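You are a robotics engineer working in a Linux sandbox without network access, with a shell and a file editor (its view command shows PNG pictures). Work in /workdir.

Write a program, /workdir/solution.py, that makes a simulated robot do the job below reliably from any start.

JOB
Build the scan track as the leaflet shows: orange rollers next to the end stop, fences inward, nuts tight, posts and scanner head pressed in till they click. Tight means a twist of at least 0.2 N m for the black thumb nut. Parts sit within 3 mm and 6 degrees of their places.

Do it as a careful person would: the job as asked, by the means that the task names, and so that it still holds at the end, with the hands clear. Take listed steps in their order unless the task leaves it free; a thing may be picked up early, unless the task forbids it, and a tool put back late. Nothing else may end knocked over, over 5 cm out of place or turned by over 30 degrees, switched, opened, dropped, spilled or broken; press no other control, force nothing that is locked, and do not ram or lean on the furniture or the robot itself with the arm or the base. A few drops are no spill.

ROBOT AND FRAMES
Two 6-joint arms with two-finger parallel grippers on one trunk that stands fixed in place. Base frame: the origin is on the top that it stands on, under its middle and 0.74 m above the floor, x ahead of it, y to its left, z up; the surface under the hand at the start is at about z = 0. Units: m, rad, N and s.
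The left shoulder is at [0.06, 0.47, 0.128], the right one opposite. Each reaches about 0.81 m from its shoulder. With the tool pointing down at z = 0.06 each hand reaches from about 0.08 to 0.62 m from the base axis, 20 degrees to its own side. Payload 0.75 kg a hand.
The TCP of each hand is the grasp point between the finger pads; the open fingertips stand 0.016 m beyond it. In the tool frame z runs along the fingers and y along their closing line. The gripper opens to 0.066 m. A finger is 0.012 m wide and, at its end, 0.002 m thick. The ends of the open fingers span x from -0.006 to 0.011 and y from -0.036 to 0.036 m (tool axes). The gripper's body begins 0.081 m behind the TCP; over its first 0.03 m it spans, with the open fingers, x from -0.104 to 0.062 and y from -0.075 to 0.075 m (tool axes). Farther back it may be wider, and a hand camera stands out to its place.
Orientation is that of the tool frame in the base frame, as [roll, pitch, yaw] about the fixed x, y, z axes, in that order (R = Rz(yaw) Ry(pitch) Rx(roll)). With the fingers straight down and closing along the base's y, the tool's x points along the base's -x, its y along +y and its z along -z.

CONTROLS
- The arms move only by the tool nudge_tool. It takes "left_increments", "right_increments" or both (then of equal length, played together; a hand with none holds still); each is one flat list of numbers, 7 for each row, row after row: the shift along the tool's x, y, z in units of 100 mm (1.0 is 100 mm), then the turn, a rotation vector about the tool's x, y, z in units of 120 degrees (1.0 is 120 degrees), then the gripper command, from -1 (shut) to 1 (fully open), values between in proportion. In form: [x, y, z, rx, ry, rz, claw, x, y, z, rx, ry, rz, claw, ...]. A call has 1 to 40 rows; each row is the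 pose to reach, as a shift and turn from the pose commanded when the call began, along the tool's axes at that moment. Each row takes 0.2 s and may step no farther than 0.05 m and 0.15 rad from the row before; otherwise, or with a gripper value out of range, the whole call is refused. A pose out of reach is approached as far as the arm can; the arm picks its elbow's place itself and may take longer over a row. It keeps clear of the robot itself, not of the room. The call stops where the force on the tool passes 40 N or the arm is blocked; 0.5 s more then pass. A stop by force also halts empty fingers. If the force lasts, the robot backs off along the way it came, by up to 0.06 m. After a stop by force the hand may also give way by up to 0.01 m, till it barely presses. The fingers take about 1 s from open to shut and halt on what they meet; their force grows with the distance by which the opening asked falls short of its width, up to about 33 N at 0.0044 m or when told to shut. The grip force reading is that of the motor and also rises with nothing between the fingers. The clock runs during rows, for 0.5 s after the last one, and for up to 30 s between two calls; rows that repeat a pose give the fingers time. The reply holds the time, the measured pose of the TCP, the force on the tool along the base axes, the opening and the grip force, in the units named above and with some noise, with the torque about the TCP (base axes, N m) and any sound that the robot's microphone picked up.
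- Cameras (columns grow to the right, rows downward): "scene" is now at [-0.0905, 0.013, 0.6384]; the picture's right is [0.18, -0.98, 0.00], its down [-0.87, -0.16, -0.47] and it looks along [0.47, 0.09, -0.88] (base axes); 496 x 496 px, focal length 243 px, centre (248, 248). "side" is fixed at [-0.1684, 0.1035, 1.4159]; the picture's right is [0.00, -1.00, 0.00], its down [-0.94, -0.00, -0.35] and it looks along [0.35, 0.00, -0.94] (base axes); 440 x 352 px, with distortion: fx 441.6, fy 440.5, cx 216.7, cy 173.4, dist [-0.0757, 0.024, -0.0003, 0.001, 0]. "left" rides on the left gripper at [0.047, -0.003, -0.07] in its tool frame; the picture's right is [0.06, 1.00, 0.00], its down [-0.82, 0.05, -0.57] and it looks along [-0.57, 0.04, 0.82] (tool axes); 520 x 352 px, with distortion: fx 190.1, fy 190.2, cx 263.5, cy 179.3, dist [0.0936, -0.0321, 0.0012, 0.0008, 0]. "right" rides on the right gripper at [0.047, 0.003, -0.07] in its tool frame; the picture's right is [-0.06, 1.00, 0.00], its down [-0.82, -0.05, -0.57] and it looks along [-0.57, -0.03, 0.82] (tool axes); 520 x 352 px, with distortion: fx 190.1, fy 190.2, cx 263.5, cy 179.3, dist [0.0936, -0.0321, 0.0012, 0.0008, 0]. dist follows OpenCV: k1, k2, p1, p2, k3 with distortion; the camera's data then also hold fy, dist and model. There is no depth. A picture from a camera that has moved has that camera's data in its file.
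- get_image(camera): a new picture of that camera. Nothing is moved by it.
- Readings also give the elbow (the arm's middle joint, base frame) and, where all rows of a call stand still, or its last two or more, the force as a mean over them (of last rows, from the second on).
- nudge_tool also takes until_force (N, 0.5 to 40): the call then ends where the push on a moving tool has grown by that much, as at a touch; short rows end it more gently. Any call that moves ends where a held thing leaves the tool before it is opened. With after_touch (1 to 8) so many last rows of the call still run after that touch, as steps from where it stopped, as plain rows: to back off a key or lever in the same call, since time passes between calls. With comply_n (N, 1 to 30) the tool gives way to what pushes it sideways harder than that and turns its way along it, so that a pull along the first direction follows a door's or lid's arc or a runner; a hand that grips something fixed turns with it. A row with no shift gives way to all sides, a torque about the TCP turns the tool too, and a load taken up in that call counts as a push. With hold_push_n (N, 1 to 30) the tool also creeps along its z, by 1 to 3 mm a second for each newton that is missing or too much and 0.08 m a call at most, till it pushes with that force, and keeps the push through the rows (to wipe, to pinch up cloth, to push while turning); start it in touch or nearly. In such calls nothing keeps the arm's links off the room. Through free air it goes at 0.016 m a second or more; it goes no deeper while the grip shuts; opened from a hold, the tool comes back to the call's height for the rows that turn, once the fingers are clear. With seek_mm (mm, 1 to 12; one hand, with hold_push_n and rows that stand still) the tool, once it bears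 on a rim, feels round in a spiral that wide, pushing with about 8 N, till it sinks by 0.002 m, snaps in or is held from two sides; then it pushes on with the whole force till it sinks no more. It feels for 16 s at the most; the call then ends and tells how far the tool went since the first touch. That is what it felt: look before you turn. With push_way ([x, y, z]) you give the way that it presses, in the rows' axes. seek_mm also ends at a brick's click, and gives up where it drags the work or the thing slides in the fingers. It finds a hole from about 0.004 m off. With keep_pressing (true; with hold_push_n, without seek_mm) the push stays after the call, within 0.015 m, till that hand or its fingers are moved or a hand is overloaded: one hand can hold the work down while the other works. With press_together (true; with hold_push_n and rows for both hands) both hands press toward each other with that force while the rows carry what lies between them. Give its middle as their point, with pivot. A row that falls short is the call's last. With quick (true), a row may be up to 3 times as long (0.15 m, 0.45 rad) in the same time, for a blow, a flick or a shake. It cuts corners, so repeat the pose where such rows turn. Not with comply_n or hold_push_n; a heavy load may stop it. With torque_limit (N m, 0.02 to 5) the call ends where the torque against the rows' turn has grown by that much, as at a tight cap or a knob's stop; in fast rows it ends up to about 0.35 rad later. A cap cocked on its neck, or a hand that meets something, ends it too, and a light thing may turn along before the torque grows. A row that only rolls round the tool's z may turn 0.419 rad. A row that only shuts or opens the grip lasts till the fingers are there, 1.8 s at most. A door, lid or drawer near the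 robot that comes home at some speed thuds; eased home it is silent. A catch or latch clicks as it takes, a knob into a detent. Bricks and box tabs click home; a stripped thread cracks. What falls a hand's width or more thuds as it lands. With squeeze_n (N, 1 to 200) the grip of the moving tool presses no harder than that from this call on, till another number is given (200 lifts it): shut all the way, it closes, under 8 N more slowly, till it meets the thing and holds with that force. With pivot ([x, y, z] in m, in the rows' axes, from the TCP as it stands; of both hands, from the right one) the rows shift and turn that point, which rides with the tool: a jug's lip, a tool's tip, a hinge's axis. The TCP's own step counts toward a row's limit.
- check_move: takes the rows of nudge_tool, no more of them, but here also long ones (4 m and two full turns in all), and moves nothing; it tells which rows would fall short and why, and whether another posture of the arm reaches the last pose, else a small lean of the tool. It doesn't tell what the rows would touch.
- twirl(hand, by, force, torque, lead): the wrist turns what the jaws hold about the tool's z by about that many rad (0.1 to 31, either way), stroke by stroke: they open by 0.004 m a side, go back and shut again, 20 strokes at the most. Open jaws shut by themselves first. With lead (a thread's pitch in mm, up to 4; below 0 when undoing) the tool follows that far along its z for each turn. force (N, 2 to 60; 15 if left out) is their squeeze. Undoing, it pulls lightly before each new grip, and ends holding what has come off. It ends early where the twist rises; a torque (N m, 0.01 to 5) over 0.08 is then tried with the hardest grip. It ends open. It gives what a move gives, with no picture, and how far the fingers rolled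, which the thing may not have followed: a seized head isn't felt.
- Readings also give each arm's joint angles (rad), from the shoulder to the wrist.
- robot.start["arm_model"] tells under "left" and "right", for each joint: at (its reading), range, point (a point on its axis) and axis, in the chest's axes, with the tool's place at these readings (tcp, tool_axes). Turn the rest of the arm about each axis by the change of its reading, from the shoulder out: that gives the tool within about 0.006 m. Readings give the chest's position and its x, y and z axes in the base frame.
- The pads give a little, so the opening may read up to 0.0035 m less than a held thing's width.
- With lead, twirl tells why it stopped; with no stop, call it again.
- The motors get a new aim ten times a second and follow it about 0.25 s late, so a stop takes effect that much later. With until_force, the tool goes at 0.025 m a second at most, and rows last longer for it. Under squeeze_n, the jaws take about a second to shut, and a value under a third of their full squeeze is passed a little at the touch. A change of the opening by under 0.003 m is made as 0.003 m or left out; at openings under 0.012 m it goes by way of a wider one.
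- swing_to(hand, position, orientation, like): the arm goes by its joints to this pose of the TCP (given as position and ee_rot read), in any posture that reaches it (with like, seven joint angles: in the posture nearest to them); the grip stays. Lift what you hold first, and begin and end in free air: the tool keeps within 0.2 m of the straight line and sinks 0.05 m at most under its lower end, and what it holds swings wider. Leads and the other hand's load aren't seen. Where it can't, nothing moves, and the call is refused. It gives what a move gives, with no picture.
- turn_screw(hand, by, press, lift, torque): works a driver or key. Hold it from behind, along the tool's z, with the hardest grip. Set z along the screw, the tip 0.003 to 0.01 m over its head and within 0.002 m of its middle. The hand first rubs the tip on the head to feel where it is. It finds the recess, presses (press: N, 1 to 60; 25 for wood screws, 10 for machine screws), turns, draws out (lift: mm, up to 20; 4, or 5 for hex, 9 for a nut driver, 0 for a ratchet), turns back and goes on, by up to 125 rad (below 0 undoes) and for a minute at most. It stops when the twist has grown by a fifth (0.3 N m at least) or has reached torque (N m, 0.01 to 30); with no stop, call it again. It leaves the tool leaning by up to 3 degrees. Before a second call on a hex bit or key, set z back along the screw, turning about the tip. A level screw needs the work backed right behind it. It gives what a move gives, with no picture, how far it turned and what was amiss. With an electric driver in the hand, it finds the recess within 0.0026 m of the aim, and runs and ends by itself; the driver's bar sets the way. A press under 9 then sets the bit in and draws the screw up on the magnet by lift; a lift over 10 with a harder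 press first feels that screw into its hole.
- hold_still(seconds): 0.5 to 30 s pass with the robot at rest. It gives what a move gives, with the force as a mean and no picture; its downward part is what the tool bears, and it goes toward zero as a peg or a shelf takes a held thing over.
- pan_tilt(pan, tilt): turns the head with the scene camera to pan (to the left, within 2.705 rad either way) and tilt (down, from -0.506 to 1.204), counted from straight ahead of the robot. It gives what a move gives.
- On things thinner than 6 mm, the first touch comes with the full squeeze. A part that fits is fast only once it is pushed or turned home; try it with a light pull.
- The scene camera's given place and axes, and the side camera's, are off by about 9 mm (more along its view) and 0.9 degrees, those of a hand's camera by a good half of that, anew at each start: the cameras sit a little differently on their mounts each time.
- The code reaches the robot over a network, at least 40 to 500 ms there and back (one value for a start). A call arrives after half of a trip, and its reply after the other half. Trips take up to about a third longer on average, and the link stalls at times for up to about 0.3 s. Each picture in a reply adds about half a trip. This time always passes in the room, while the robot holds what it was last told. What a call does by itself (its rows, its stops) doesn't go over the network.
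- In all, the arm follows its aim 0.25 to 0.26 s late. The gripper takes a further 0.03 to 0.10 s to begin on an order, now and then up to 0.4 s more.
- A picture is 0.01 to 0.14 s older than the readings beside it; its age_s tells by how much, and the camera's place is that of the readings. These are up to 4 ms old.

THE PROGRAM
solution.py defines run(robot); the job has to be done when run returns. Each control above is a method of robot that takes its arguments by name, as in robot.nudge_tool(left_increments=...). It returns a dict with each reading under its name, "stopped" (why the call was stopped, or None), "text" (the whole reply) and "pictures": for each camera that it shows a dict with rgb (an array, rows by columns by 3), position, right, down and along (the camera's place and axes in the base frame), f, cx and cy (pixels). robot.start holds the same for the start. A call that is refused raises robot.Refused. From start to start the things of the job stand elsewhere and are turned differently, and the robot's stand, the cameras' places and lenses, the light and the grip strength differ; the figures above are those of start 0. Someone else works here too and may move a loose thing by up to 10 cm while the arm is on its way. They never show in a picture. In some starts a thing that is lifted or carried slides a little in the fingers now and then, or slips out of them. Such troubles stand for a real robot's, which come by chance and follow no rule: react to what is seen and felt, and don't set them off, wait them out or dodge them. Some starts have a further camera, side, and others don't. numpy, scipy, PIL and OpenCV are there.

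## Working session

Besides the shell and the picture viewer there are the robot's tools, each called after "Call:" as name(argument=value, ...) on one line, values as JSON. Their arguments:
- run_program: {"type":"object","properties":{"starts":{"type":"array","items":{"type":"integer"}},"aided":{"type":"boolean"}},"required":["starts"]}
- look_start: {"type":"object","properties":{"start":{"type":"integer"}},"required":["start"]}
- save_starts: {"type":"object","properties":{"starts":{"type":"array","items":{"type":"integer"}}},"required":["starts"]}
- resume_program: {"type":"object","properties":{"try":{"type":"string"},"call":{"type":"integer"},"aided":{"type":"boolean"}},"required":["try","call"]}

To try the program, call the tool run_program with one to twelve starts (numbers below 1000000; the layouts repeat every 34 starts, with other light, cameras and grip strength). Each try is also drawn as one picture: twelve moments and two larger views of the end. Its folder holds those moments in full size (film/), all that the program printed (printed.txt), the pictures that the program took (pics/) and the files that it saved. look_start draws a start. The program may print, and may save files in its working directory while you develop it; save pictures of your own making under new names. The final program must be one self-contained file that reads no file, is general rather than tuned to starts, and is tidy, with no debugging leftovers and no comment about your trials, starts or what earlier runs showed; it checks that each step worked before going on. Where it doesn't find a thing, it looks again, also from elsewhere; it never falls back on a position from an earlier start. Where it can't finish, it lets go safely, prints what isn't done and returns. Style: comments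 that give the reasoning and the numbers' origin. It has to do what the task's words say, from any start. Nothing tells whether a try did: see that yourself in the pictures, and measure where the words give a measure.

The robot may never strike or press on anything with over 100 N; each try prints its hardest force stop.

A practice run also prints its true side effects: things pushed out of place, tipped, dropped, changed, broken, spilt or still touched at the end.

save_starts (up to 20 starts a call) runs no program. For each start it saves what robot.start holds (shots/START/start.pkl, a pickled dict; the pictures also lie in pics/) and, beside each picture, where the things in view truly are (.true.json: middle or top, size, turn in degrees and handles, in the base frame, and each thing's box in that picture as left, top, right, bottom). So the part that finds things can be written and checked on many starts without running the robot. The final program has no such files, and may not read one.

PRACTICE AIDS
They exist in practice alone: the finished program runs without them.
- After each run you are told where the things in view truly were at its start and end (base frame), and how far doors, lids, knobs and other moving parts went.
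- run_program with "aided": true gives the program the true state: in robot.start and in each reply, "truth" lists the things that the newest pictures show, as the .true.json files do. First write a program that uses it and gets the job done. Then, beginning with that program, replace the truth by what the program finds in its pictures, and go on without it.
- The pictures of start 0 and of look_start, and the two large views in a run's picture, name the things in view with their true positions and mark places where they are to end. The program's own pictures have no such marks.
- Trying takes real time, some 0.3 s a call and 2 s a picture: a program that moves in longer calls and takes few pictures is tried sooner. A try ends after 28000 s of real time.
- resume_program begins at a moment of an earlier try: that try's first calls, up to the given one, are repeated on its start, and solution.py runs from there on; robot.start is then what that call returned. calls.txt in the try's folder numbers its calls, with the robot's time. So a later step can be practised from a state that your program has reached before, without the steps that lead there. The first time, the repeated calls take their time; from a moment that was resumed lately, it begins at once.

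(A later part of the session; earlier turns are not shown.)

```bash
cd /workdir && cat src/20_vision.py
```

```text
# ------------------------------------------------------------------------------------ vision

# Hue (degrees), its tolerance, and the least and most saturation of each colour, in the plane of
# log(red / green) and log(blue / green) with the grey table as zero. Measured on the parts.
HUES = {"blue": (152, 25, 0.25, 2.0), "orange": (-52, 14, 0.75, 3.0), "red": (-5, 20, 0.5, 3.0),
        "yellow": (-81, 12, 0.7, 4.0), "wood": (-53, 22, 0.2, 0.75), "green": (-138, 30, 0.3, 3.0)}
UNDECIDED = 0.3         # the score of what a picture does not show; a clear edge scores about 0.6, none 0.1


def ramp(values, low, high):
    return np.clip((values - low) / (high - low), 0, 1)


def local_median(values, bound, size):
    levels = np.rint(255 * ramp(values, -bound, bound)).astype(np.uint8)
    return (cv2.medianBlur(levels, size) / 127.5 - 1) * bound


class Picture:
    """A picture with its camera's true pose, the table's grey in it, and a mask of what the robot hides."""

    def __init__(self, data, pose, grey=None):
        self.rgb = np.asarray(data["rgb"])[..., :3]
        self.size = np.array(self.rgb.shape[1::-1])
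        self.pose, self.grey = pose, grey
        self.focus = np.array([data["f"], data.get("fy", data["f"])])
        self.centre = np.array([data["cx"], data["cy"]])
        self.lens = np.array(data.get("dist", np.zeros(5)), float)
        self.hidden = np.zeros(self.rgb.shape[:2], bool)
        # The square root evens out the grain, so that edges on dark parts count as well.
        self.smooth = cv2.GaussianBlur(np.sqrt(255 * self.rgb.astype(np.float32)), (0, 0), 0.7)
        self.maps = {}

    def pixels(self, local):
        """Where points given in the camera's frame show (OpenCV's lens model)."""
        depth = np.maximum(local[..., 2], 1.0)
        x, y = local[..., 0] / depth, local[..., 1] / depth
        square = np.minimum(x * x + y * y, 3.0)
        k1, k2, p1, p2 = self.lens[:4]
        gain = 1 + k1 * square + k2 * square * square
        return np.stack([x * gain + 2 * p1 * x * y + p2 * (square + 2 * x * x),
                         y * gain + 2 * p2 * x * y + p1 * (square + 2 * y * y)], -1) * self.focus + self.centre

    def project(self, pose, points):
        return self.pixels(apply(invert(self.pose) @ pose, points))

    def on_level(self, pixels, height):
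        """The points at a height that show at these pixels."""
        rays = np.c_[(pixels - self.centre) / self.focus, np.ones(len(pixels))] * 100
        for _ in range(8):
            rays[:, :2] += (pixels - self.pixels(rays)) / self.focus * 90
        rays = rays @ self.pose[:3, :3].T
        return self.pose[:3, 3] + rays * ((height - self.pose[2, 3]) / np.minimum(rays[:, 2], -1e-6))[:, None]

    def index(self, pixels):
        """Rows and columns of pixels, and which of them are in view."""
        whole = np.rint(np.clip(pixels, -9, 9999)).astype(np.int32)
        seen = ((whole > 2) & (whole < self.size - 3)).all(-1)
        whole[~seen] = 0
        return whole[..., 1], whole[..., 0], seen & ~self.hidden[whole[..., 1], whole[..., 0]]

    def hide(self, pose, solids, margin):
        """Mask the convex hull of each set of points."""
        mask = np.zeros(self.hidden.shape, np.uint8)
        for points in solids:
            outline = np.clip(self.project(pose, points), -3000, 3000).astype(np.int32)
            cv2.fillConvexPoly(mask, cv2.convexHull(outline), 1)
        self.hidden |= cv2.dilate(mask, cv2.getStructuringElement(cv2.MORPH_ELLIPSE, (2 * margin + 1,) * 2)) > 0

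    def table_grey(self):
        """The table's colour: it is the commonest bright, unsaturated one in front of the robot."""
        rows, columns, seen = self.index(self.project(np.eye(4), lattice(range(50, 550, 10), range(-400, 400, 10), [0])))
        if seen.sum() < 200:
            rows, columns, seen = *np.nonzero(~self.hidden), slice(None)
        colours = self.rgb[rows[seen], columns[seen]] + 4.0
        colours = colours[np.ptp(np.log(colours), axis=1) < 0.45]
        return np.median(colours[colours.sum(1) >= np.median(colours.sum(1))], 0)

    def colour(self, name):
        """How well each pixel has a colour, from 0 to 1."""
        if name not in self.maps:
            logs = np.log((cv2.GaussianBlur(self.rgb.astype(np.float32), (0, 0), 0.5) + 4) / self.grey)
            red, blue, light = logs[..., 0] - logs[..., 1], logs[..., 2] - logs[..., 1], logs.mean(2)
            saturation = np.hypot(red, blue)
            plain = ramp(saturation, 0.3, 0.18)
            if name in HUES:
                hue, tolerance, least, most = HUES[name]
                off = np.abs((np.arctan2(blue, red) / DEG - hue + 180) % 360 - 180)
                match = (ramp(off, 1.4 * tolerance, 0.7 * tolerance) * ramp(saturation, 0.7 * least, 1.2 * least)
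                         * ramp(saturation, 1.2 * most, 0.8 * most))
            elif name == "cream":
                # It is only 0.1 to 0.2 more yellow than the table, whose own tint varies with the light by half of that.
                tint, grey = cv2.blur(red / 2 - blue, (3, 3)), (saturation < 0.25) & (light > -0.9) & ~self.hidden
                tint -= local_median(np.where(grey, tint, np.median(np.r_[tint[grey], 0])), 0.3, 81)
                match = ramp(tint, 0.03, 0.08) * ramp(saturation, 0.38, 0.28) * ramp(light, -1.0, -0.7)
            else:
                # Light varies over the table, so brightness is taken against the neighbourhood's.
                light = light - np.maximum(local_median(light, 2, 41), -0.35)
                rough = cv2.blur(norm(np.stack(np.gradient(cv2.GaussianBlur(light, (0, 0), 0.8)), -1)), (3, 3))
                match = plain * {"black": ramp(light, -0.45, -0.8), "steel": ramp(rough, 0.015, 0.05) * ramp(light, -1.2, -0.8),
                                 "table": ramp(light, -0.5, -0.35) * ramp(rough, 0.06, 0.04)}[name]
            self.maps[name] = match.astype(np.float32)
        return self.maps[name]

    def edge_map(self, reach):
        """For eight directions, how clearly an edge across that direction runs within some pixels."""
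        if reach not in self.maps:
            across = cv2.Sobel(self.smooth, cv2.CV_32F, 1, 0) / 8
            down = cv2.Sobel(self.smooth, cv2.CV_32F, 0, 1) / 8
            xx, xy, yy = (across * across).sum(2), (across * down).sum(2), (down * down).sum(2)
            strength, direction = (xx + yy) / (xx + yy + 36), 0.5 * np.arctan2(2 * xy, xx - yy)
            disc = cv2.getStructuringElement(cv2.MORPH_ELLIPSE, (2 * reach - 1,) * 2)
            self.maps[reach] = np.array([
                cv2.GaussianBlur(cv2.dilate(strength * np.cos(direction - np.float32(k * np.pi / 8)) ** 8, disc),
                                 (0, 0), 0.7 * reach) for k in range(8)])
        return self.maps[reach]

    def edges_along(self, pixels, normals, reach):
        """Offsets and clarity of the four strongest edges on a short line through each pixel."""
        offsets = np.arange(-reach - 1, reach + 1.01, 0.5)
        profile = 0
        for beside in (-1, 0, 1):
            line = (pixels + beside * normals[:, ::-1] * [-1, 1])[:, None] + offsets[:, None] * normals[:, None]
            profile += cv2.remap(self.smooth, line.astype(np.float32), None, cv2.INTER_LINEAR,
                                 borderMode=cv2.BORDER_REPLICATE) / 3
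        rise = profile[:, 2:] - profile[:, :-2]
        slope = norm(rise)
        before, here, after = slope[:, :-2], slope[:, 1:-1], slope[:, 2:]
        peaks = np.where((here > before) & (here >= after) & (here > 2), here / (here + 8), 0)
        places = offsets[2:-2] + 0.25 * (before - after) / np.minimum(before - 2 * here + after, -1e-6)
        # Blur spreads light, not its root, so the steepest place lies a little to the dark side of the edge.
        places += (rise[:, 1:-1] ** 3 / (profile[:, 2:-2] + 20)).sum(2) / (here ** 2 + 1)
        best = np.argsort(-peaks, 1)[:, :4]
        return np.take_along_axis(places, best, 1), np.take_along_axis(peaks, best, 1)


class Shape:
    """A rigid thing: edges to look for, convex solids that hide edges, and rounded boxes to keep clear of."""

    def __init__(self):
        self.lines, self.rings, self.rods, self.solids, self.blocks = [], [], [], [], []

    def line(self, *corners):
        corners = np.array(corners, float)
        self.lines += list(zip(corners[:-1], corners[1:]))

    def ring(self, centre, radius, axis=Z):
        self.rings.append((np.array(centre, float), radius, axis))

    def solid(self, corners):
        self.solids.append(np.unique(np.round(ConvexHull(corners).equations, 5), axis=0))

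    def block(self, low, high, radius=0.0):
        low, high = np.minimum(low, high), np.maximum(low, high)
        self.blocks.append(((low + high) / 2, np.maximum((high - low) / 2 - radius, 0), radius))

    def box(self, low, high, radius=0.0):
        """Rounded edges show only in the outline, as rods do."""
        corners = lattice(*zip(np.add(low, radius), np.subtract(high, radius)))
        edges = [(a, b) for a, b in itertools.combinations(corners, 2) if (a != b).sum() == 1]
        if radius:
            self.rods += [(a, radius, norm(b - a), (b - a) / norm(b - a)) for a, b in edges]
            ways = np.delete(lattice(*[(-1, 0, 1)] * 3), 13, 0)
            corners = (corners[:, None] + radius * ways / norm(ways)[:, None]).reshape(-1, 3)
        else:
            self.lines += edges
        self.solid(corners)
        self.block(low, high, radius)

    def rod(self, start, radius, length, axis=Z, rims=(0, 1)):
        start, (along, u, v) = np.array(start, float), np.roll(np.eye(3), -axis, 0)
        self.rods.append((start, radius, length, along))
        for end in rims:
            self.ring(start + end * length * along, radius, axis)
        rim = start + radius * 0.99 * np.array([np.cos(a) * u + np.sin(a) * v for a in np.arange(16) * np.pi / 8])
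        self.solid(np.r_[rim, rim + length * along])
        self.block(start - radius * (u + v), start + radius * (u + v) + length * along, min(radius, length / 2))

    def boxes(self):
        """The corners of boxes that about fill the blocks."""
        return [middle + (half + 0.8 * radius) * CUBE for middle, half, radius in self.blocks]

    def edge_points(self, eye, pitch):
        """Points on the edges and on the rods' outlines as seen from the eye, with their directions."""
        lines, points, directions = list(self.lines), [], []
        for start, radius, length, along in self.rods:
            toward = eye - start - along * (along @ (eye - start))
            near = min(radius / max(norm(toward), 1e-6), 0.999)
            toward /= max(norm(toward), 1e-6)
            for side in (1, -1):
                foot = start + radius * (near * toward + side * np.sqrt(1 - near ** 2) * np.cross(along, toward))
                lines.append((foot, foot + length * along))
        for start, end in lines:
            count = max(1, int(norm(end - start) / pitch))
            points.append(np.linspace(start, end, count + 2)[1:-1])
            directions.append(np.tile((end - start) / norm(end - start), (count, 1)))
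        for centre, radius, axis in self.rings:
            _, u, v = np.roll(np.eye(3), -axis, 0)
            angles = np.linspace(0, 2 * np.pi, max(8, int(8 * radius / pitch)), endpoint=False)[:, None]
            points.append(centre + radius * (np.cos(angles) * u + np.sin(angles) * v))
            directions.append(np.cos(angles) * v - np.sin(angles) * u)
        return np.concatenate(points), np.concatenate(directions)

    def hides(self, eye, points):
        hidden = np.zeros(len(points), bool)
        for planes in self.solids:
            closing = (points - eye) @ planes[:, :3].T + 1e-9
            crossing = -(planes[:, :3] @ eye + planes[:, 3] + 0.2) / closing
            hidden |= np.where(closing < 0, crossing, 0).max(1) < np.minimum(np.where(closing > 0, crossing, 1).min(1), 1)
        return hidden


class Outline:
    """The edge points of a shape that a picture should show, given the other things that may hide them."""

    def __init__(self, picture, shape, pose, others=()):
        eye = (invert(pose) @ picture.pose)[:3, 3]
        pitch = max(1.2, 2.5 * norm(eye) / picture.focus[0])
        points, directions = shape.edge_points(eye, pitch)
        local = apply(invert(picture.pose) @ pose, points)
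        pixels = picture.pixels(local)
        tangents = picture.project(pose, points + 0.1 * directions) - pixels
        end_on = norm(tangents) * local[:, 2] < 0.03 * picture.focus[0]
        # Where perspective crowds the points to under 2 px apart, they are thinned out.
        spaced = np.diff(np.floor(np.cumsum(np.minimum(norm(tangents) * 5 * pitch, 1))), prepend=0) > 0
        keep = np.flatnonzero(picture.index(pixels)[2] & (local[:, 2] > 20) & ~end_on & spaced)
        keep = keep[~shape.hides(eye, points[keep])]
        for other, place in others:
            keep = keep[~other.hides((invert(place) @ picture.pose)[:3, 3], apply(invert(place) @ pose, points[keep]))]
        self.points, self.pixels = points[keep], pixels[keep]
        self.normals = tangents[keep, ::-1] * [-1, 1] / norm(tangents[keep])[:, None]
        # A long part's few end points tell as much about its place as all its long edges do. So each
        # point has a share in each of the shape's axes, by how squarely it lies across that axis.
        # Two points' worth is held back, for an axis that the picture shows nothing of.
        across = (self.slopes(picture, pose) * local[keep, 2:] / picture.focus[0]) ** 2
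        self.shares = across / (across.sum(0) + 2)

    def slopes(self, picture, pose):
        """How far each point moves across its edge (px) for a millimetre along each of the shape's axes."""
        moved = picture.project(pose, self.points + 0.01 * np.eye(3)[:, None]) - picture.project(pose, self.points)
        return (moved * self.normals).sum(2).T / 0.01


class Fit:
    """A fitted pose, the information that its edge points gave, and how clearly they bear out each of its axes."""

    def __init__(self, pose, support=np.zeros(3), information=np.zeros((6, 6)), points=0):
        self.pose, self.support, self.information, self.points = pose, support, information, points
        self.score = support[:Z].min()      # a height is known from what a thing rests on, and often hard to see

    def clear(self, kind):
        """Whether it bears out a thing that was not known to be there."""
        return self.support[:Z].min() > kind.least_fit and self.support.mean() > 0.35


def fit_edges(picture, shape, pose, prior, covariance, others=()):
    """Pull a shape's edges onto the picture's by robust least squares, held by what was known before."""
    stiffness = np.linalg.inv(covariance)
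    for reach, width in ((6, 2.5), (4, 1.4), (3, 0.9)):
        outline = Outline(picture, shape, pose, others)
        if len(outline.points) < 10:
            return Fit(pose)
        places, clarity = picture.edges_along(outline.pixels, outline.normals, reach)
        each = np.arange(len(places))
        for _ in range(4):
            pixels = picture.project(pose, outline.points)
            misses = ((pixels - outline.pixels) * outline.normals).sum(1)[:, None] - places
            weights = clarity / (1 + (misses / width) ** 2) ** 2
            miss, weight = misses[each, weights.argmax(1)], weights.max(1)
            slopes = outline.slopes(picture, pose)
            slopes = np.c_[slopes, np.cross(outline.points, slopes)]
            # Neighbouring points share their errors, so each counts as good to only 1 px.
            information = slopes.T @ (slopes * weight[:, None])
            pull = slopes.T @ (weight * miss) + stiffness @ step_between(prior, pose)
            pose = pose @ from_step(-np.linalg.solve(information + stiffness, pull))
    return Fit(pose, UNDECIDED + (weight - UNDECIDED) @ outline.shares, information, len(places))


def scatter(covariance, count):
    return np.random.default_rng(count).multivariate_normal(np.zeros(6), covariance, count, method="eigh")


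def colour_score(picture, kind, poses, without=None):
    """How well poses put a thing's coloured points on their colours, and its surroundings off them."""
    total = 0
    for colour, weight, points in kind.patches:
        if colour != without:
            rows, columns, seen = picture.index(picture.project(poses, points))
            total += weight * np.where(seen, picture.colour(colour)[rows, columns], UNDECIDED).mean(-1)
    return total


def measure(picture, kind, prior, covariance, others=(), slides=()):
    """The best pose near a prior one: a random search that narrows down, then edge fits of its winners.

    If only some of its edges fit there, it is also tried shifted by each of the slides.
    """
    outline = Outline(picture, kind.shape, prior, others)
    if len(outline.points) < 10:
        return Fit(prior)
    some = np.searchsorted(np.cumsum(outline.shares.sum(1)), outline.shares.sum() * np.arange(0.5, 200) / 200)
    points = outline.points[some]
    directions = np.rint(np.arctan2(*outline.normals[some].T[::-1]) * 8 / np.pi).astype(int) % 8
    blur = norm(picture.project(prior @ from_step(scatter(covariance, 40)), points) - outline.pixels[some]).mean()
    steps = scatter(covariance, int(np.clip(300 * blur, 400, 8000)))
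    for reach, narrowing in ((4, 0.25), (4, 0.15), (2, 0.08), (1, 0))[(0 if blur > 6 else 2):]:
        poses = prior @ from_step(steps)
        rows, columns, seen = picture.index(picture.project(poses, points))
        score = np.where(seen, picture.edge_map(reach)[directions, rows, columns], 0.2).mean(1)
        score += 0.3 * colour_score(picture, kind, poses, without="steel")      # from near, steel only mirrors
        score -= 0.003 * (steps @ np.linalg.inv(covariance) * steps).sum(1)
        winners = steps[np.argsort(-score)[:30]]
        steps = np.repeat(winners, 25, 0) + narrowing * scatter(covariance, 750)
    starts = [prior] + list(prior @ from_step(winners[[0, 1, 10]]))

    def merit(fit):
        return fit.support.mean() + 0.3 * colour_score(picture, kind, fit.pose, without="steel")

    best = max((fit_edges(picture, kind.shape, pose, prior, covariance, others) for pose in starts), key=merit)
    if len(slides) and best.support.max() > 0.25 and best.support.min() < 0.4:
        slid = best.pose @ shift(*slides.T)
        other = max((fit_edges(picture, kind.shape, pose, pose, covariance, others) for pose in slid), key=merit)
        best = other if merit(other) > merit(best) + 0.08 else best
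    return best


def guess_poses(picture, kind, rest, count, allowed):
    """The poses that fit a thing's colours best, for one way of resting."""
    colour, _, anchors = kind.patches[0]
    anchors, random = apply(rest, anchors), np.random.default_rng(0)
    pixels = np.argwhere((picture.colour(colour) > 0.5) & ~picture.hidden)[:, ::-1].astype(float)
    seeds = picture.on_level(pixels, anchors[:, Z].mean())
    seeds = seeds[allowed(seeds)]
    if not len(seeds):
        return
    # Each guess puts some point of that colour on some pixel of that colour.
    draws = int(np.clip(40 * len(seeds), 2000, 30000))
    seeds, anchors = random.choice(seeds, draws), random.choice(anchors, draws)
    guesses = (shift(seeds[:, X], seeds[:, Y]) @ turn(Z, random.uniform(-1, 1, draws) * kind.most_turned)
               @ shift(-anchors[:, X], -anchors[:, Y]) @ rest)
    scores = np.concatenate([colour_score(picture, kind, some) for some in np.array_split(guesses, 10)])
    for _ in range(count):
        if scores.max() < 0.2:
            return
        pose = guesses[scores.argmax()]
        for side, yaw in ((8, 6), (4, 3), (2, 1)):
            near = pose @ from_step(scatter(doubt(pose, side, 0, yaw, 0), 400))
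            pose = near[colour_score(picture, kind, near).argmax()]
        scores[kind.overlap(guesses[scores.argmax()], guesses) | kind.overlap(pose, guesses)] = 0
        yield pose
        if kind.has_ends:       # colour alone does not tell them apart
            middle = apply(pose, kind.patches[0][2]).mean(0)
            yield shift(*middle) @ turn(Z, np.pi) @ shift(*-middle) @ pose


def detect(picture, kind, rests, count, allowed, others, deviations=(5, 2, 2, 0.7)):
    """Up to count things of a kind that rest in one of these ways where allowed(points) holds, best first."""
    found = []
    for rest in rests:
        for pose in guess_poses(picture, kind, rest, count + 4, allowed):
            fit = measure(picture, kind, pose, doubt(pose, *deviations), others, kind.slides)
            fit.score = fit.support.mean() * max(colour_score(picture, kind, fit.pose), 0)
            if fit.score > kind.least_found and allowed(fit.pose[None, :3, 3])[0]:
                found.append(fit)
    kept = []
    for fit in sorted(found, key=lambda f: -f.score):
        if not any(kind.overlap(fit.pose, other.pose) for other in kept):
            kept.append(fit)
    return kept[:count]
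```

```bash
cd /workdir && cat src/30_kit.py
```

```text
# ----------------------------------------------------------------------------------- the kit
# All sizes were measured on the parts, by fitting these shapes to calibrated pictures.

SLOTS = -159 + 48 * np.arange(7)        # the rollers' pockets along the frame; +x is the end stop's end
STOP_SLOT, MIDDLE = 169, -15            # the rails and the posts' ears are centred on MIDDLE
WALL_TOP, WALL_LINE, EAR_TOP, EAR_LINE, AXLES = 40, 76, 27, 106, 33
STUDS = lattice((MIDDLE - 120, MIDDLE + 120), (-WALL_LINE, WALL_LINE))
TRAY_PLACES, TRAY_AXLES, STAND_PLACES = 46 * np.arange(-3, 4), 24, (-62, 0, 62)
RAIL_BASE, POST_SHOULDER, BEAM_SOCKET, HEAD_TOP, STAND_TOP = 6, 115, 16, 32, 20
FINGERTIP, NUT_GRASP = 16, 20           # beyond the TCP; and the TCP over a nut's foot, which keeps the tips clear
HALF_TURNS = turn(Z, [0, np.pi])
ALL_ROUND = turn(Z, np.arange(24) * 15 * DEG)
ROLLER_SEATS = shift(SLOTS, 0, AXLES) @ turn(Z, np.pi / 2)


class Kind:
    """What all things of one kind share."""

    has_ends = False            # whether a half turn makes a difference
    rests = [np.eye(4)]         # how it can lie on the table; the first is the way that it is best set down
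    alike = np.eye(4)[None]     # turns that leave it the same
    most_turned = np.pi         # how far it may be turned from the base's axes
    easy_tilt = 20 * DEG        # a tilt of the tool that does little harm at its seat
    off_middle = 0.0            # how far toward the camera's side it is best held, so that one end shows
    skews = []                  # turns (degrees about its axes) that the closing fingers may give it
    shelves = None, []          # a kind of carrier, and places on it to set the part down at
    table_cost = 0.0            # what it costs to set it down on the table
    probes = np.zeros((1, 3))   # points that tell whether it sits in its seat
    pressed, proud = None, 0.0  # how it is pressed home, if it is, and how high it may stand till then
    slides = ()                 # shifts along its length, which its long edges do not tell
    least_found = 0.12          # scores below which it counts as not found, or not measured
    least_fit = 0.25

    def __init__(self, name, **traits):
        self.name, self.shape, self.patches = name, Shape(), []
        vars(self).update(traits)

    def paint(self, colour, weight, *axes):
        """Points that show a colour, or with a negative weight, points around it that do not."""
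        self.patches.append((colour, weight, lattice(*axes) if len(axes) == 3 else axes[0]))

    def overlap(self, pose, others):
        """Whether the origins of other poses lie within this one's outline, seen from above."""
        corners = np.array([middle + side * (half + radius + 5) for middle, half, radius in self.shape.blocks for side in (1, -1)])
        offset = (others[..., :3, 3] - pose[:3, 3]) * [1, 1, 0] @ pose[:3, :3]
        return ((offset > corners.min(0)) & (offset < corners.max(0))).all(-1)


def circle(radius, height, count=12):
    angles = np.arange(count) * 2 * np.pi / count
    return np.c_[radius * np.cos(angles), radius * np.sin(angles), np.full(count, height)]


def grasps(places, tilts, depth=0.0, yaw=0.0):
    """Tool poses in a part's frame: over each place, tilted about the closing line, held off by depth."""
    return np.array([shift(*place) @ turn(Z, yaw) @ turn(Y, tilt * DEG) @ DOWN @ shift(z=-depth)
                     for place in places for tilt in tilts])


def pressing(name, height, width, spare):
    """A push with the fingers' ends on a face at this height; tilted, they bear on it with one edge."""
    tilts = np.arange(-30, 31, 5)
    kind = Kind(name, alike=ALL_ROUND, width=width, spare=spare)
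    kind.grasps = shift(z=height) @ turn(Y, tilts * DEG) @ DOWN @ shift(np.interp(tilts, (-10, 10), (-8, 1)), 0, -FINGERTIP)
    return kind


def make_frame():
    kind = Kind("frame", has_ends=True, rests=[shift(z=5)], least_found=0.2, least_fit=0.3)      # on 5 mm feet
    shape, low, top = kind.shape, 1.5, WALL_TOP
    for x in (-185, 185):
        shape.line((x, -88, low), (x, 88, low))
    shape.block((-185, -88, 0), (185, 88, 2))
    for side in (1, -1):
        inner, line, outer = 64 * side, WALL_LINE * side, 88 * side
        shape.solid(lattice((-185, 185), (line, outer), (0, top)))
        shape.block((-185, inner, 0), (185, outer, top))
        shape.line((-185, outer, low), (-185, outer, top), (185, outer, top), (185, outer, low), (-185, outer, low))
        for x in (-185, 185):
            shape.line((x, outer, top), (x, inner, top), (x, inner, low))
        last, last_lip = -185, -185
        for x, half, bottom in [(x, 4.4, 29) for x in SLOTS] + [(STOP_SLOT, 3.5, 3)]:
            lip = half + 2      # each pocket's mouth has a 2 mm chamfer
            tooth = ((last, 0), (last, top - 2), (last_lip, top), (x - lip, top), (x - half, top - 2), (x - half, 0))
            shape.solid([(u, y, z) for y in (inner, line) for u, z in tooth])
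            shape.solid(lattice((x - half, x + half), (inner, line), (0, bottom)))
            shape.line((last_lip, inner, top), (x - lip, inner, top), (x - lip, line, top), (x + lip, line, top), (x + lip, inner, top))
            shape.line((x - half, line, top - 2), (x - half, inner, top - 2), (x - half, inner, bottom),
                       (x + half, inner, bottom), (x + half, inner, top - 2), (x + half, line, top - 2))
            last, last_lip = x + half, x + lip
        shape.solid(lattice((last_lip, 185), (inner, line), (0, top)))
        shape.line((last_lip, inner, top), (185, inner, top))
        shape.box((MIDDLE - 16, outer, low), (MIDDLE + 16, 122 * side, EAR_TOP))
        shape.ring((MIDDLE, EAR_LINE * side, EAR_TOP), 5)
    for x, y in STUDS:
        shape.rod((x, y, top), 3, 14)
    kind.paint("blue", 1, spread(-175, 175, 35), (-80, -40, 0, 40, 80), [2])
    kind.paint("blue", -0.5, (-205, 205), spread(-60, 60, 30), [0])
    return kind


def make_roller(colour):
    """Its axis is x."""
    kind = Kind(colour + " roller", rests=[shift(z=14)], width=28, spare=9, first_touch=11)
    kind.shape.rod((-60, 0, 0), 14, 120, X)
    kind.shape.rod((-74.5, 0, 0), 3.8, 149, X)
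    kind.paint(colour, 1, spread(-54, 54, 12), (-7, 0, 7), [0])
    if colour != "orange":
        kind.paint("orange", -1, spread(-54, 54, 12), [0], [0])
    kind.alike = (HALF_TURNS[:, None] @ turn(X, np.arange(-40, 41, 5) * DEG)).reshape(-1, 4, 4)
    kind.grasps = grasps(lattice((-25, -12, 0, 15, 28), [0], [0]), range(-30, 31, 5), depth=6)
    kind.off_middle, kind.probes = 15, lattice((-70, 70), [0], [0])
    kind.shelves, kind.table_cost = ("frame", ROLLER_SEATS), 15.0       # on the table it might roll away
    return kind


def make_stop():
    kind = Kind("end stop", alike=HALF_TURNS, width=20, spare=14, first_touch=38, slides=lattice([0], range(-60, 61, 5), [0]))
    kind.shape.box((-10, -62, 0), (10, 62, 66), radius=1.8)
    for side in (1, -1):
        kind.shape.box((-3, 62 * side, 2.5), (3, 74.5 * side, 37.5))
    kind.paint("red", 1, (-7, 7), spread(-56, 56, 16), spread(6, 62, 14))
    kind.grasps = grasps(lattice([0], (-35, -15, 0, 15, 35), [56]), range(-40, 41, 5), yaw=np.pi / 2)
    kind.off_middle, kind.probes = 15, lattice([0], (-68, 68), [38])
    kind.skews = [(0, roll, yaw) for roll in (-10, 0, 10) for yaw in range(-45, 46, 15)]
    return kind


def make_rail():
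    """Its length is x; the fence stands on the +y edge and is what the fingers hold."""
    kind = Kind("rail", has_ends=True, width=6, spare=16, first_touch=15, least_fit=0.2, slides=lattice(range(-100, 101, 5), [0], [0]))
    shape = kind.shape
    shape.box((-165, -12, 0), (165, 12, RAIL_BASE))
    for x in (-120, 120):
        shape.ring((x, 0, RAIL_BASE), 4.7)
    fence = ((-85, RAIL_BASE), (-70, 30), (70, 30), (85, RAIL_BASE))
    for y in (6, 12):
        shape.line(*[(x, y, z) for x, z in fence])
    for x, z in fence:
        shape.line((x, 6, z), (x, 12, z))
    shape.solid([(x, y, z) for x, z in fence for y in (6, 12)])
    shape.block((-80, 6, 0), (80, 12, 30))
    kind.paint("yellow", 0.6, spread(-158, 158, 20), (-7, 7), [3])
    kind.paint("yellow", 0.4, spread(-65, 65, 13), [9], (15, 26))
    one_way = grasps(lattice((-55, -35, -15, 15, 35, 55), [9], [26]), range(-35, 36, 5))
    kind.grasps = np.r_[one_way, one_way @ turn(Z, np.pi)]
    kind.off_middle, kind.probes = 35, lattice((-120, 120), [0], [0])
    kind.skews = [(roll, 0, 0) for roll in range(-20, 21, 5)]
    on_rollers = shift(MIDDLE - 8, [-20, 0, 20], AXLES + 14)[:, None] @ HALF_TURNS
    kind.shelves = "frame", on_rollers.reshape(-1, 4, 4)
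    return kind


def make_nut():
    kind = Kind("nut", alike=ALL_ROUND, easy_tilt=1.1 * DEG, width=25.5, spare=12, first_touch=8.5)
    kind.shape.rod((0, 0, 2.5), 13, 9.5)    # twelve-sided; its hub lies hidden below
    kind.shape.block((-6, -6, 0), (6, 6, 3))
    kind.shape.ring((0, 0, 12), 4.3)
    kind.paint("black", 1, np.r_[circle(8, 11), circle(8, 5)])
    kind.paint("black", -1, circle(26, 6))
    kind.grasps = grasps([(0, 0, NUT_GRASP)], (-30, -20, -10, -4, 0, 4, 10, 20, 30))
    return kind


def make_post():
    """Its origin is where it bears on the stand or the ear; a peg lies below, the beam's pin on top."""
    kind = Kind("post", alike=ALL_ROUND, table_cost=10.0, width=16, spare=18, first_touch=16, slides=lattice([0], [0], range(-40, 41, 5)))
    kind.shape.rod((0, 0, 0), 8, POST_SHOULDER)
    kind.shape.rod((0, 0, POST_SHOULDER), 5, 14.5, rims=())
    kind.shape.ring((0, 0, POST_SHOULDER + 16), 3.5)        # the pin's end is chamfered
    kind.shape.rod((0, 0, -14), 4.8, 14, rims=(0,))
    kind.paint("steel", 1, [0], [0], spread(5, 110, 8))
    # One that lies on the table is taken with the very tips.
    kind.grasps = np.r_[grasps([(0, 0, 85)], range(-60, 61, 5)), grasps([(0, 0, 75)], (-90, -60, -50, -40, 40, 50, 60, 90), depth=13)]
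    kind.probes, kind.rests = lattice([0], [0], (0, 60)), [shift(z=8) @ turn(Y, np.pi / 2), shift(z=15.3)]
    kind.shelves, kind.proud = ("stand", shift(0, STAND_PLACES[::2], STAND_TOP)), 2.5
    # The smooth post slides through the fingers at about 20 N. Shut on the pin, they bear on its shoulder.
    kind.pressed = pressing("post", POST_SHOULDER + 2, width=9.6, spare=16)
    return kind


def make_beam():
    kind = Kind("beam", alike=HALF_TURNS, width=32, spare=14, first_touch=16, slides=lattice(range(-80, 81, 5), [0], [0]))
    kind.shape.box((-122, -16, 0), (122, 16, 12))
    kind.shape.rod((0, 0, 12), 15.5, BEAM_SOCKET - 12)
    kind.shape.ring((0, 0, BEAM_SOCKET), 10.2)
    for x in (-EAR_LINE, EAR_LINE):
        kind.shape.ring((x, 0, 12), 6)
    kind.paint("black", 1, np.r_[spread(-116, -24, 13), spread(24, 116, 13)], (-10, 10), [6])
    kind.paint("black", -1, spread(-130, 130, 26), (-30, 30), [5])
    kind.grasps = grasps(lattice(range(-60, 61, 20), [0], [18]), range(-40, 41, 5))
    kind.probes = lattice((-EAR_LINE, EAR_LINE), [0], [0])
    return kind


def make_head():
    """Its origin is where it bears on the stand or the socket; its spigot lies below."""
    kind = Kind("scanner head", alike=ALL_ROUND, table_cost=3.0, width=42, spare=14, first_touch=16, least_found=0.15)
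    kind.shape.rod((0, 0, 0), 21, HEAD_TOP - 4.5)
    kind.shape.block((-17, -17, 0), (17, 17, HEAD_TOP), 10)         # its top is rounded
    kind.shape.ring((0, 0, HEAD_TOP), 9)
    kind.shape.rod((0, 0, -14.5), 9.5, 14.5)
    kind.paint("cream", 0.6, np.r_[circle(14, 10), circle(14, 27)])
    kind.paint("cream", -0.3, np.r_[circle(40, 16, 8), [(0, 0, 60)]])
    kind.paint("green", 0.4, circle(3, HEAD_TOP, 6))
    kind.paint("black", 0.3, circle(5, -8, 6))
    kind.paint("red", 0.3, circle(3, -15, 6))
    kind.grasps = grasps([(0, 0, 18)], np.r_[-180:-60:10, -60:60:5, 60:180:10], depth=6)
    kind.rests = [shift(z=21) @ turn(Y, np.pi / 2), shift(z=15), shift(z=HEAD_TOP) @ turn(Y, np.pi)]
    kind.shelves, kind.proud = ("stand", [shift(z=STAND_TOP)]), 4.5
    kind.pressed = pressing("scanner head", HEAD_TOP + 2, width=0, spare=26)       # open, to either side of its lamp
    return kind


def make_tray(filled):
    """The rollers' tray; its length is x. It is looked for with its rollers in it."""
    kind = Kind("tray")
    for side in (1, -1):
        kind.shape.box((-152, 64 * side, 0), (152, 74 * side, 27))
    kind.shape.box((-152, -64, 0), (152, 64, 4))
    for x in TRAY_PLACES if filled else ():
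        kind.shape.rod((x, -60, TRAY_AXLES), 14, 120, Y)
    kind.paint("wood", 0.7, spread(-146, 146, 15), (-70, 70), [22])
    kind.paint("wood", 0.3, (-148, 148), (-70, 70), (8, 22))
    kind.paint("wood", -0.4, (-166, 166), (-70, 70), [14])
    kind.paint("table", -0.6, spread(-140, 140, 23), (-50, 0, 50), [15])
    return kind


def make_stand(filled):
    """The stand of the posts and the scanner head; its length is y. It is looked for with them in it."""
    kind = Kind("stand")
    kind.shape.box((-22, -80, 0), (22, 80, STAND_TOP))
    for y in STAND_PLACES[::2]:
        kind.shape.ring((0, y, STAND_TOP), 5.8)
    kind.paint("wood", 0.7, (-17, 17), (-74, -48, -36, 36, 48, 74), [12])
    kind.paint("wood", -0.7, (-55, 55), spread(-80, 80, 40), [10])
    if filled:
        kind.shape.rod((0, 0, STAND_TOP), 21, HEAD_TOP - 4.5)
        kind.shape.ring((0, 0, STAND_TOP + HEAD_TOP), 9)
        for y in STAND_PLACES[::2]:
            kind.shape.rod((0, y, STAND_TOP), 8, POST_SHOULDER, rims=())
        kind.paint("green", 0.3, circle(3, STAND_TOP + 30, 6))
    return kind


def make_leaflet():
    """An A3 sheet that leans back by 30 degrees; z runs up the sheet and +x into its prop."""
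    kind = Kind("leaflet", rests=[turn(Y, 30.5 * DEG)], most_turned=0.7, least_found=0.1)
    kind.shape.line((0, -210, 0), (0, -210, 297), (0, 210, 297), (0, 210, 0), (0, -210, 0))
    for z in (95, 181, 266):
        kind.shape.line((0, -202, z), (0, 202, z))
    for y in (-101, 0, 101):
        kind.shape.line((0, y, 95), (0, y, 266))
    kind.shape.block((0, -210, 0), (100, 210, 297))
    # The frame as drawn in the first step, bare paper around it, and the red end in three later views.
    kind.paint("blue", 0.5, np.array([(0, y, 216 + 0.25 * (y - 150) + z) for y in range(120, 181, 15) for z in (-8, 8)]))
    kind.paint("blue", -0.5, [0], (120, 150, 180), (176, 280))
    kind.paint("red", 0.5, np.array([(0, -185, 218), (0, -187, 226), (0, -16, 34), (0, -8, 26), (0, -170, 35), (0, -170, 55)]))
    return kind


FRAME, STEEL, ORANGE, STOP = make_frame(), make_roller("steel"), make_roller("orange"), make_stop()
RAIL, NUT, POST, BEAM, HEAD = make_rail(), make_nut(), make_post(), make_beam(), make_head()
TRAY, FULL_TRAY, STAND, FULL_STAND = make_tray(False), make_tray(True), make_stand(False), make_stand(True)
LEAFLET = make_leaflet()

# The leaflet's steps in its order: each kind, what carries it, and its seats there. A rail's fence faces inward.
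STEPS = ((STEEL, FRAME, ROLLER_SEATS[:5]), (ORANGE, FRAME, ROLLER_SEATS[5:]), (STOP, FRAME, [shift(STOP_SLOT, 0, 2)]),
         (RAIL, FRAME, shift(MIDDLE, [-WALL_LINE, WALL_LINE], WALL_TOP) @ HALF_TURNS),
         (NUT, FRAME, shift(*STUDS.T, WALL_TOP + RAIL_BASE)), (POST, FRAME, shift(MIDDLE, [-EAR_LINE, EAR_LINE], EAR_TOP)),
         (BEAM, FRAME, [shift(MIDDLE, 0, EAR_TOP + POST_SHOULDER) @ turn(Z, np.pi / 2)]),
         (HEAD, BEAM, [shift(z=BEAM_SOCKET + 2.5)]))

# A finger's cross-sections, from pictures at several openings: z, x from and to, and thickness.
FINGER = np.array([(FINGERTIP, -2, 9.5, 2), (-12, -9, 15, 12), (-40, -17, 21.5, 23), (-48, -20, 28, 25),
                   (-61, -23, 26, 25), (-68, -23, 22, 25)])


def finger_solids(gap):
    return [np.array([(x, side * (gap / 2 + y), z) for z, low, high, thickness in pair
                      for x in (low, high) for y in (max(0, -0.07 * z), thickness)])
            for side in (1, -1) for pair in zip(FINGER[:-1], FINGER[1:])]
```

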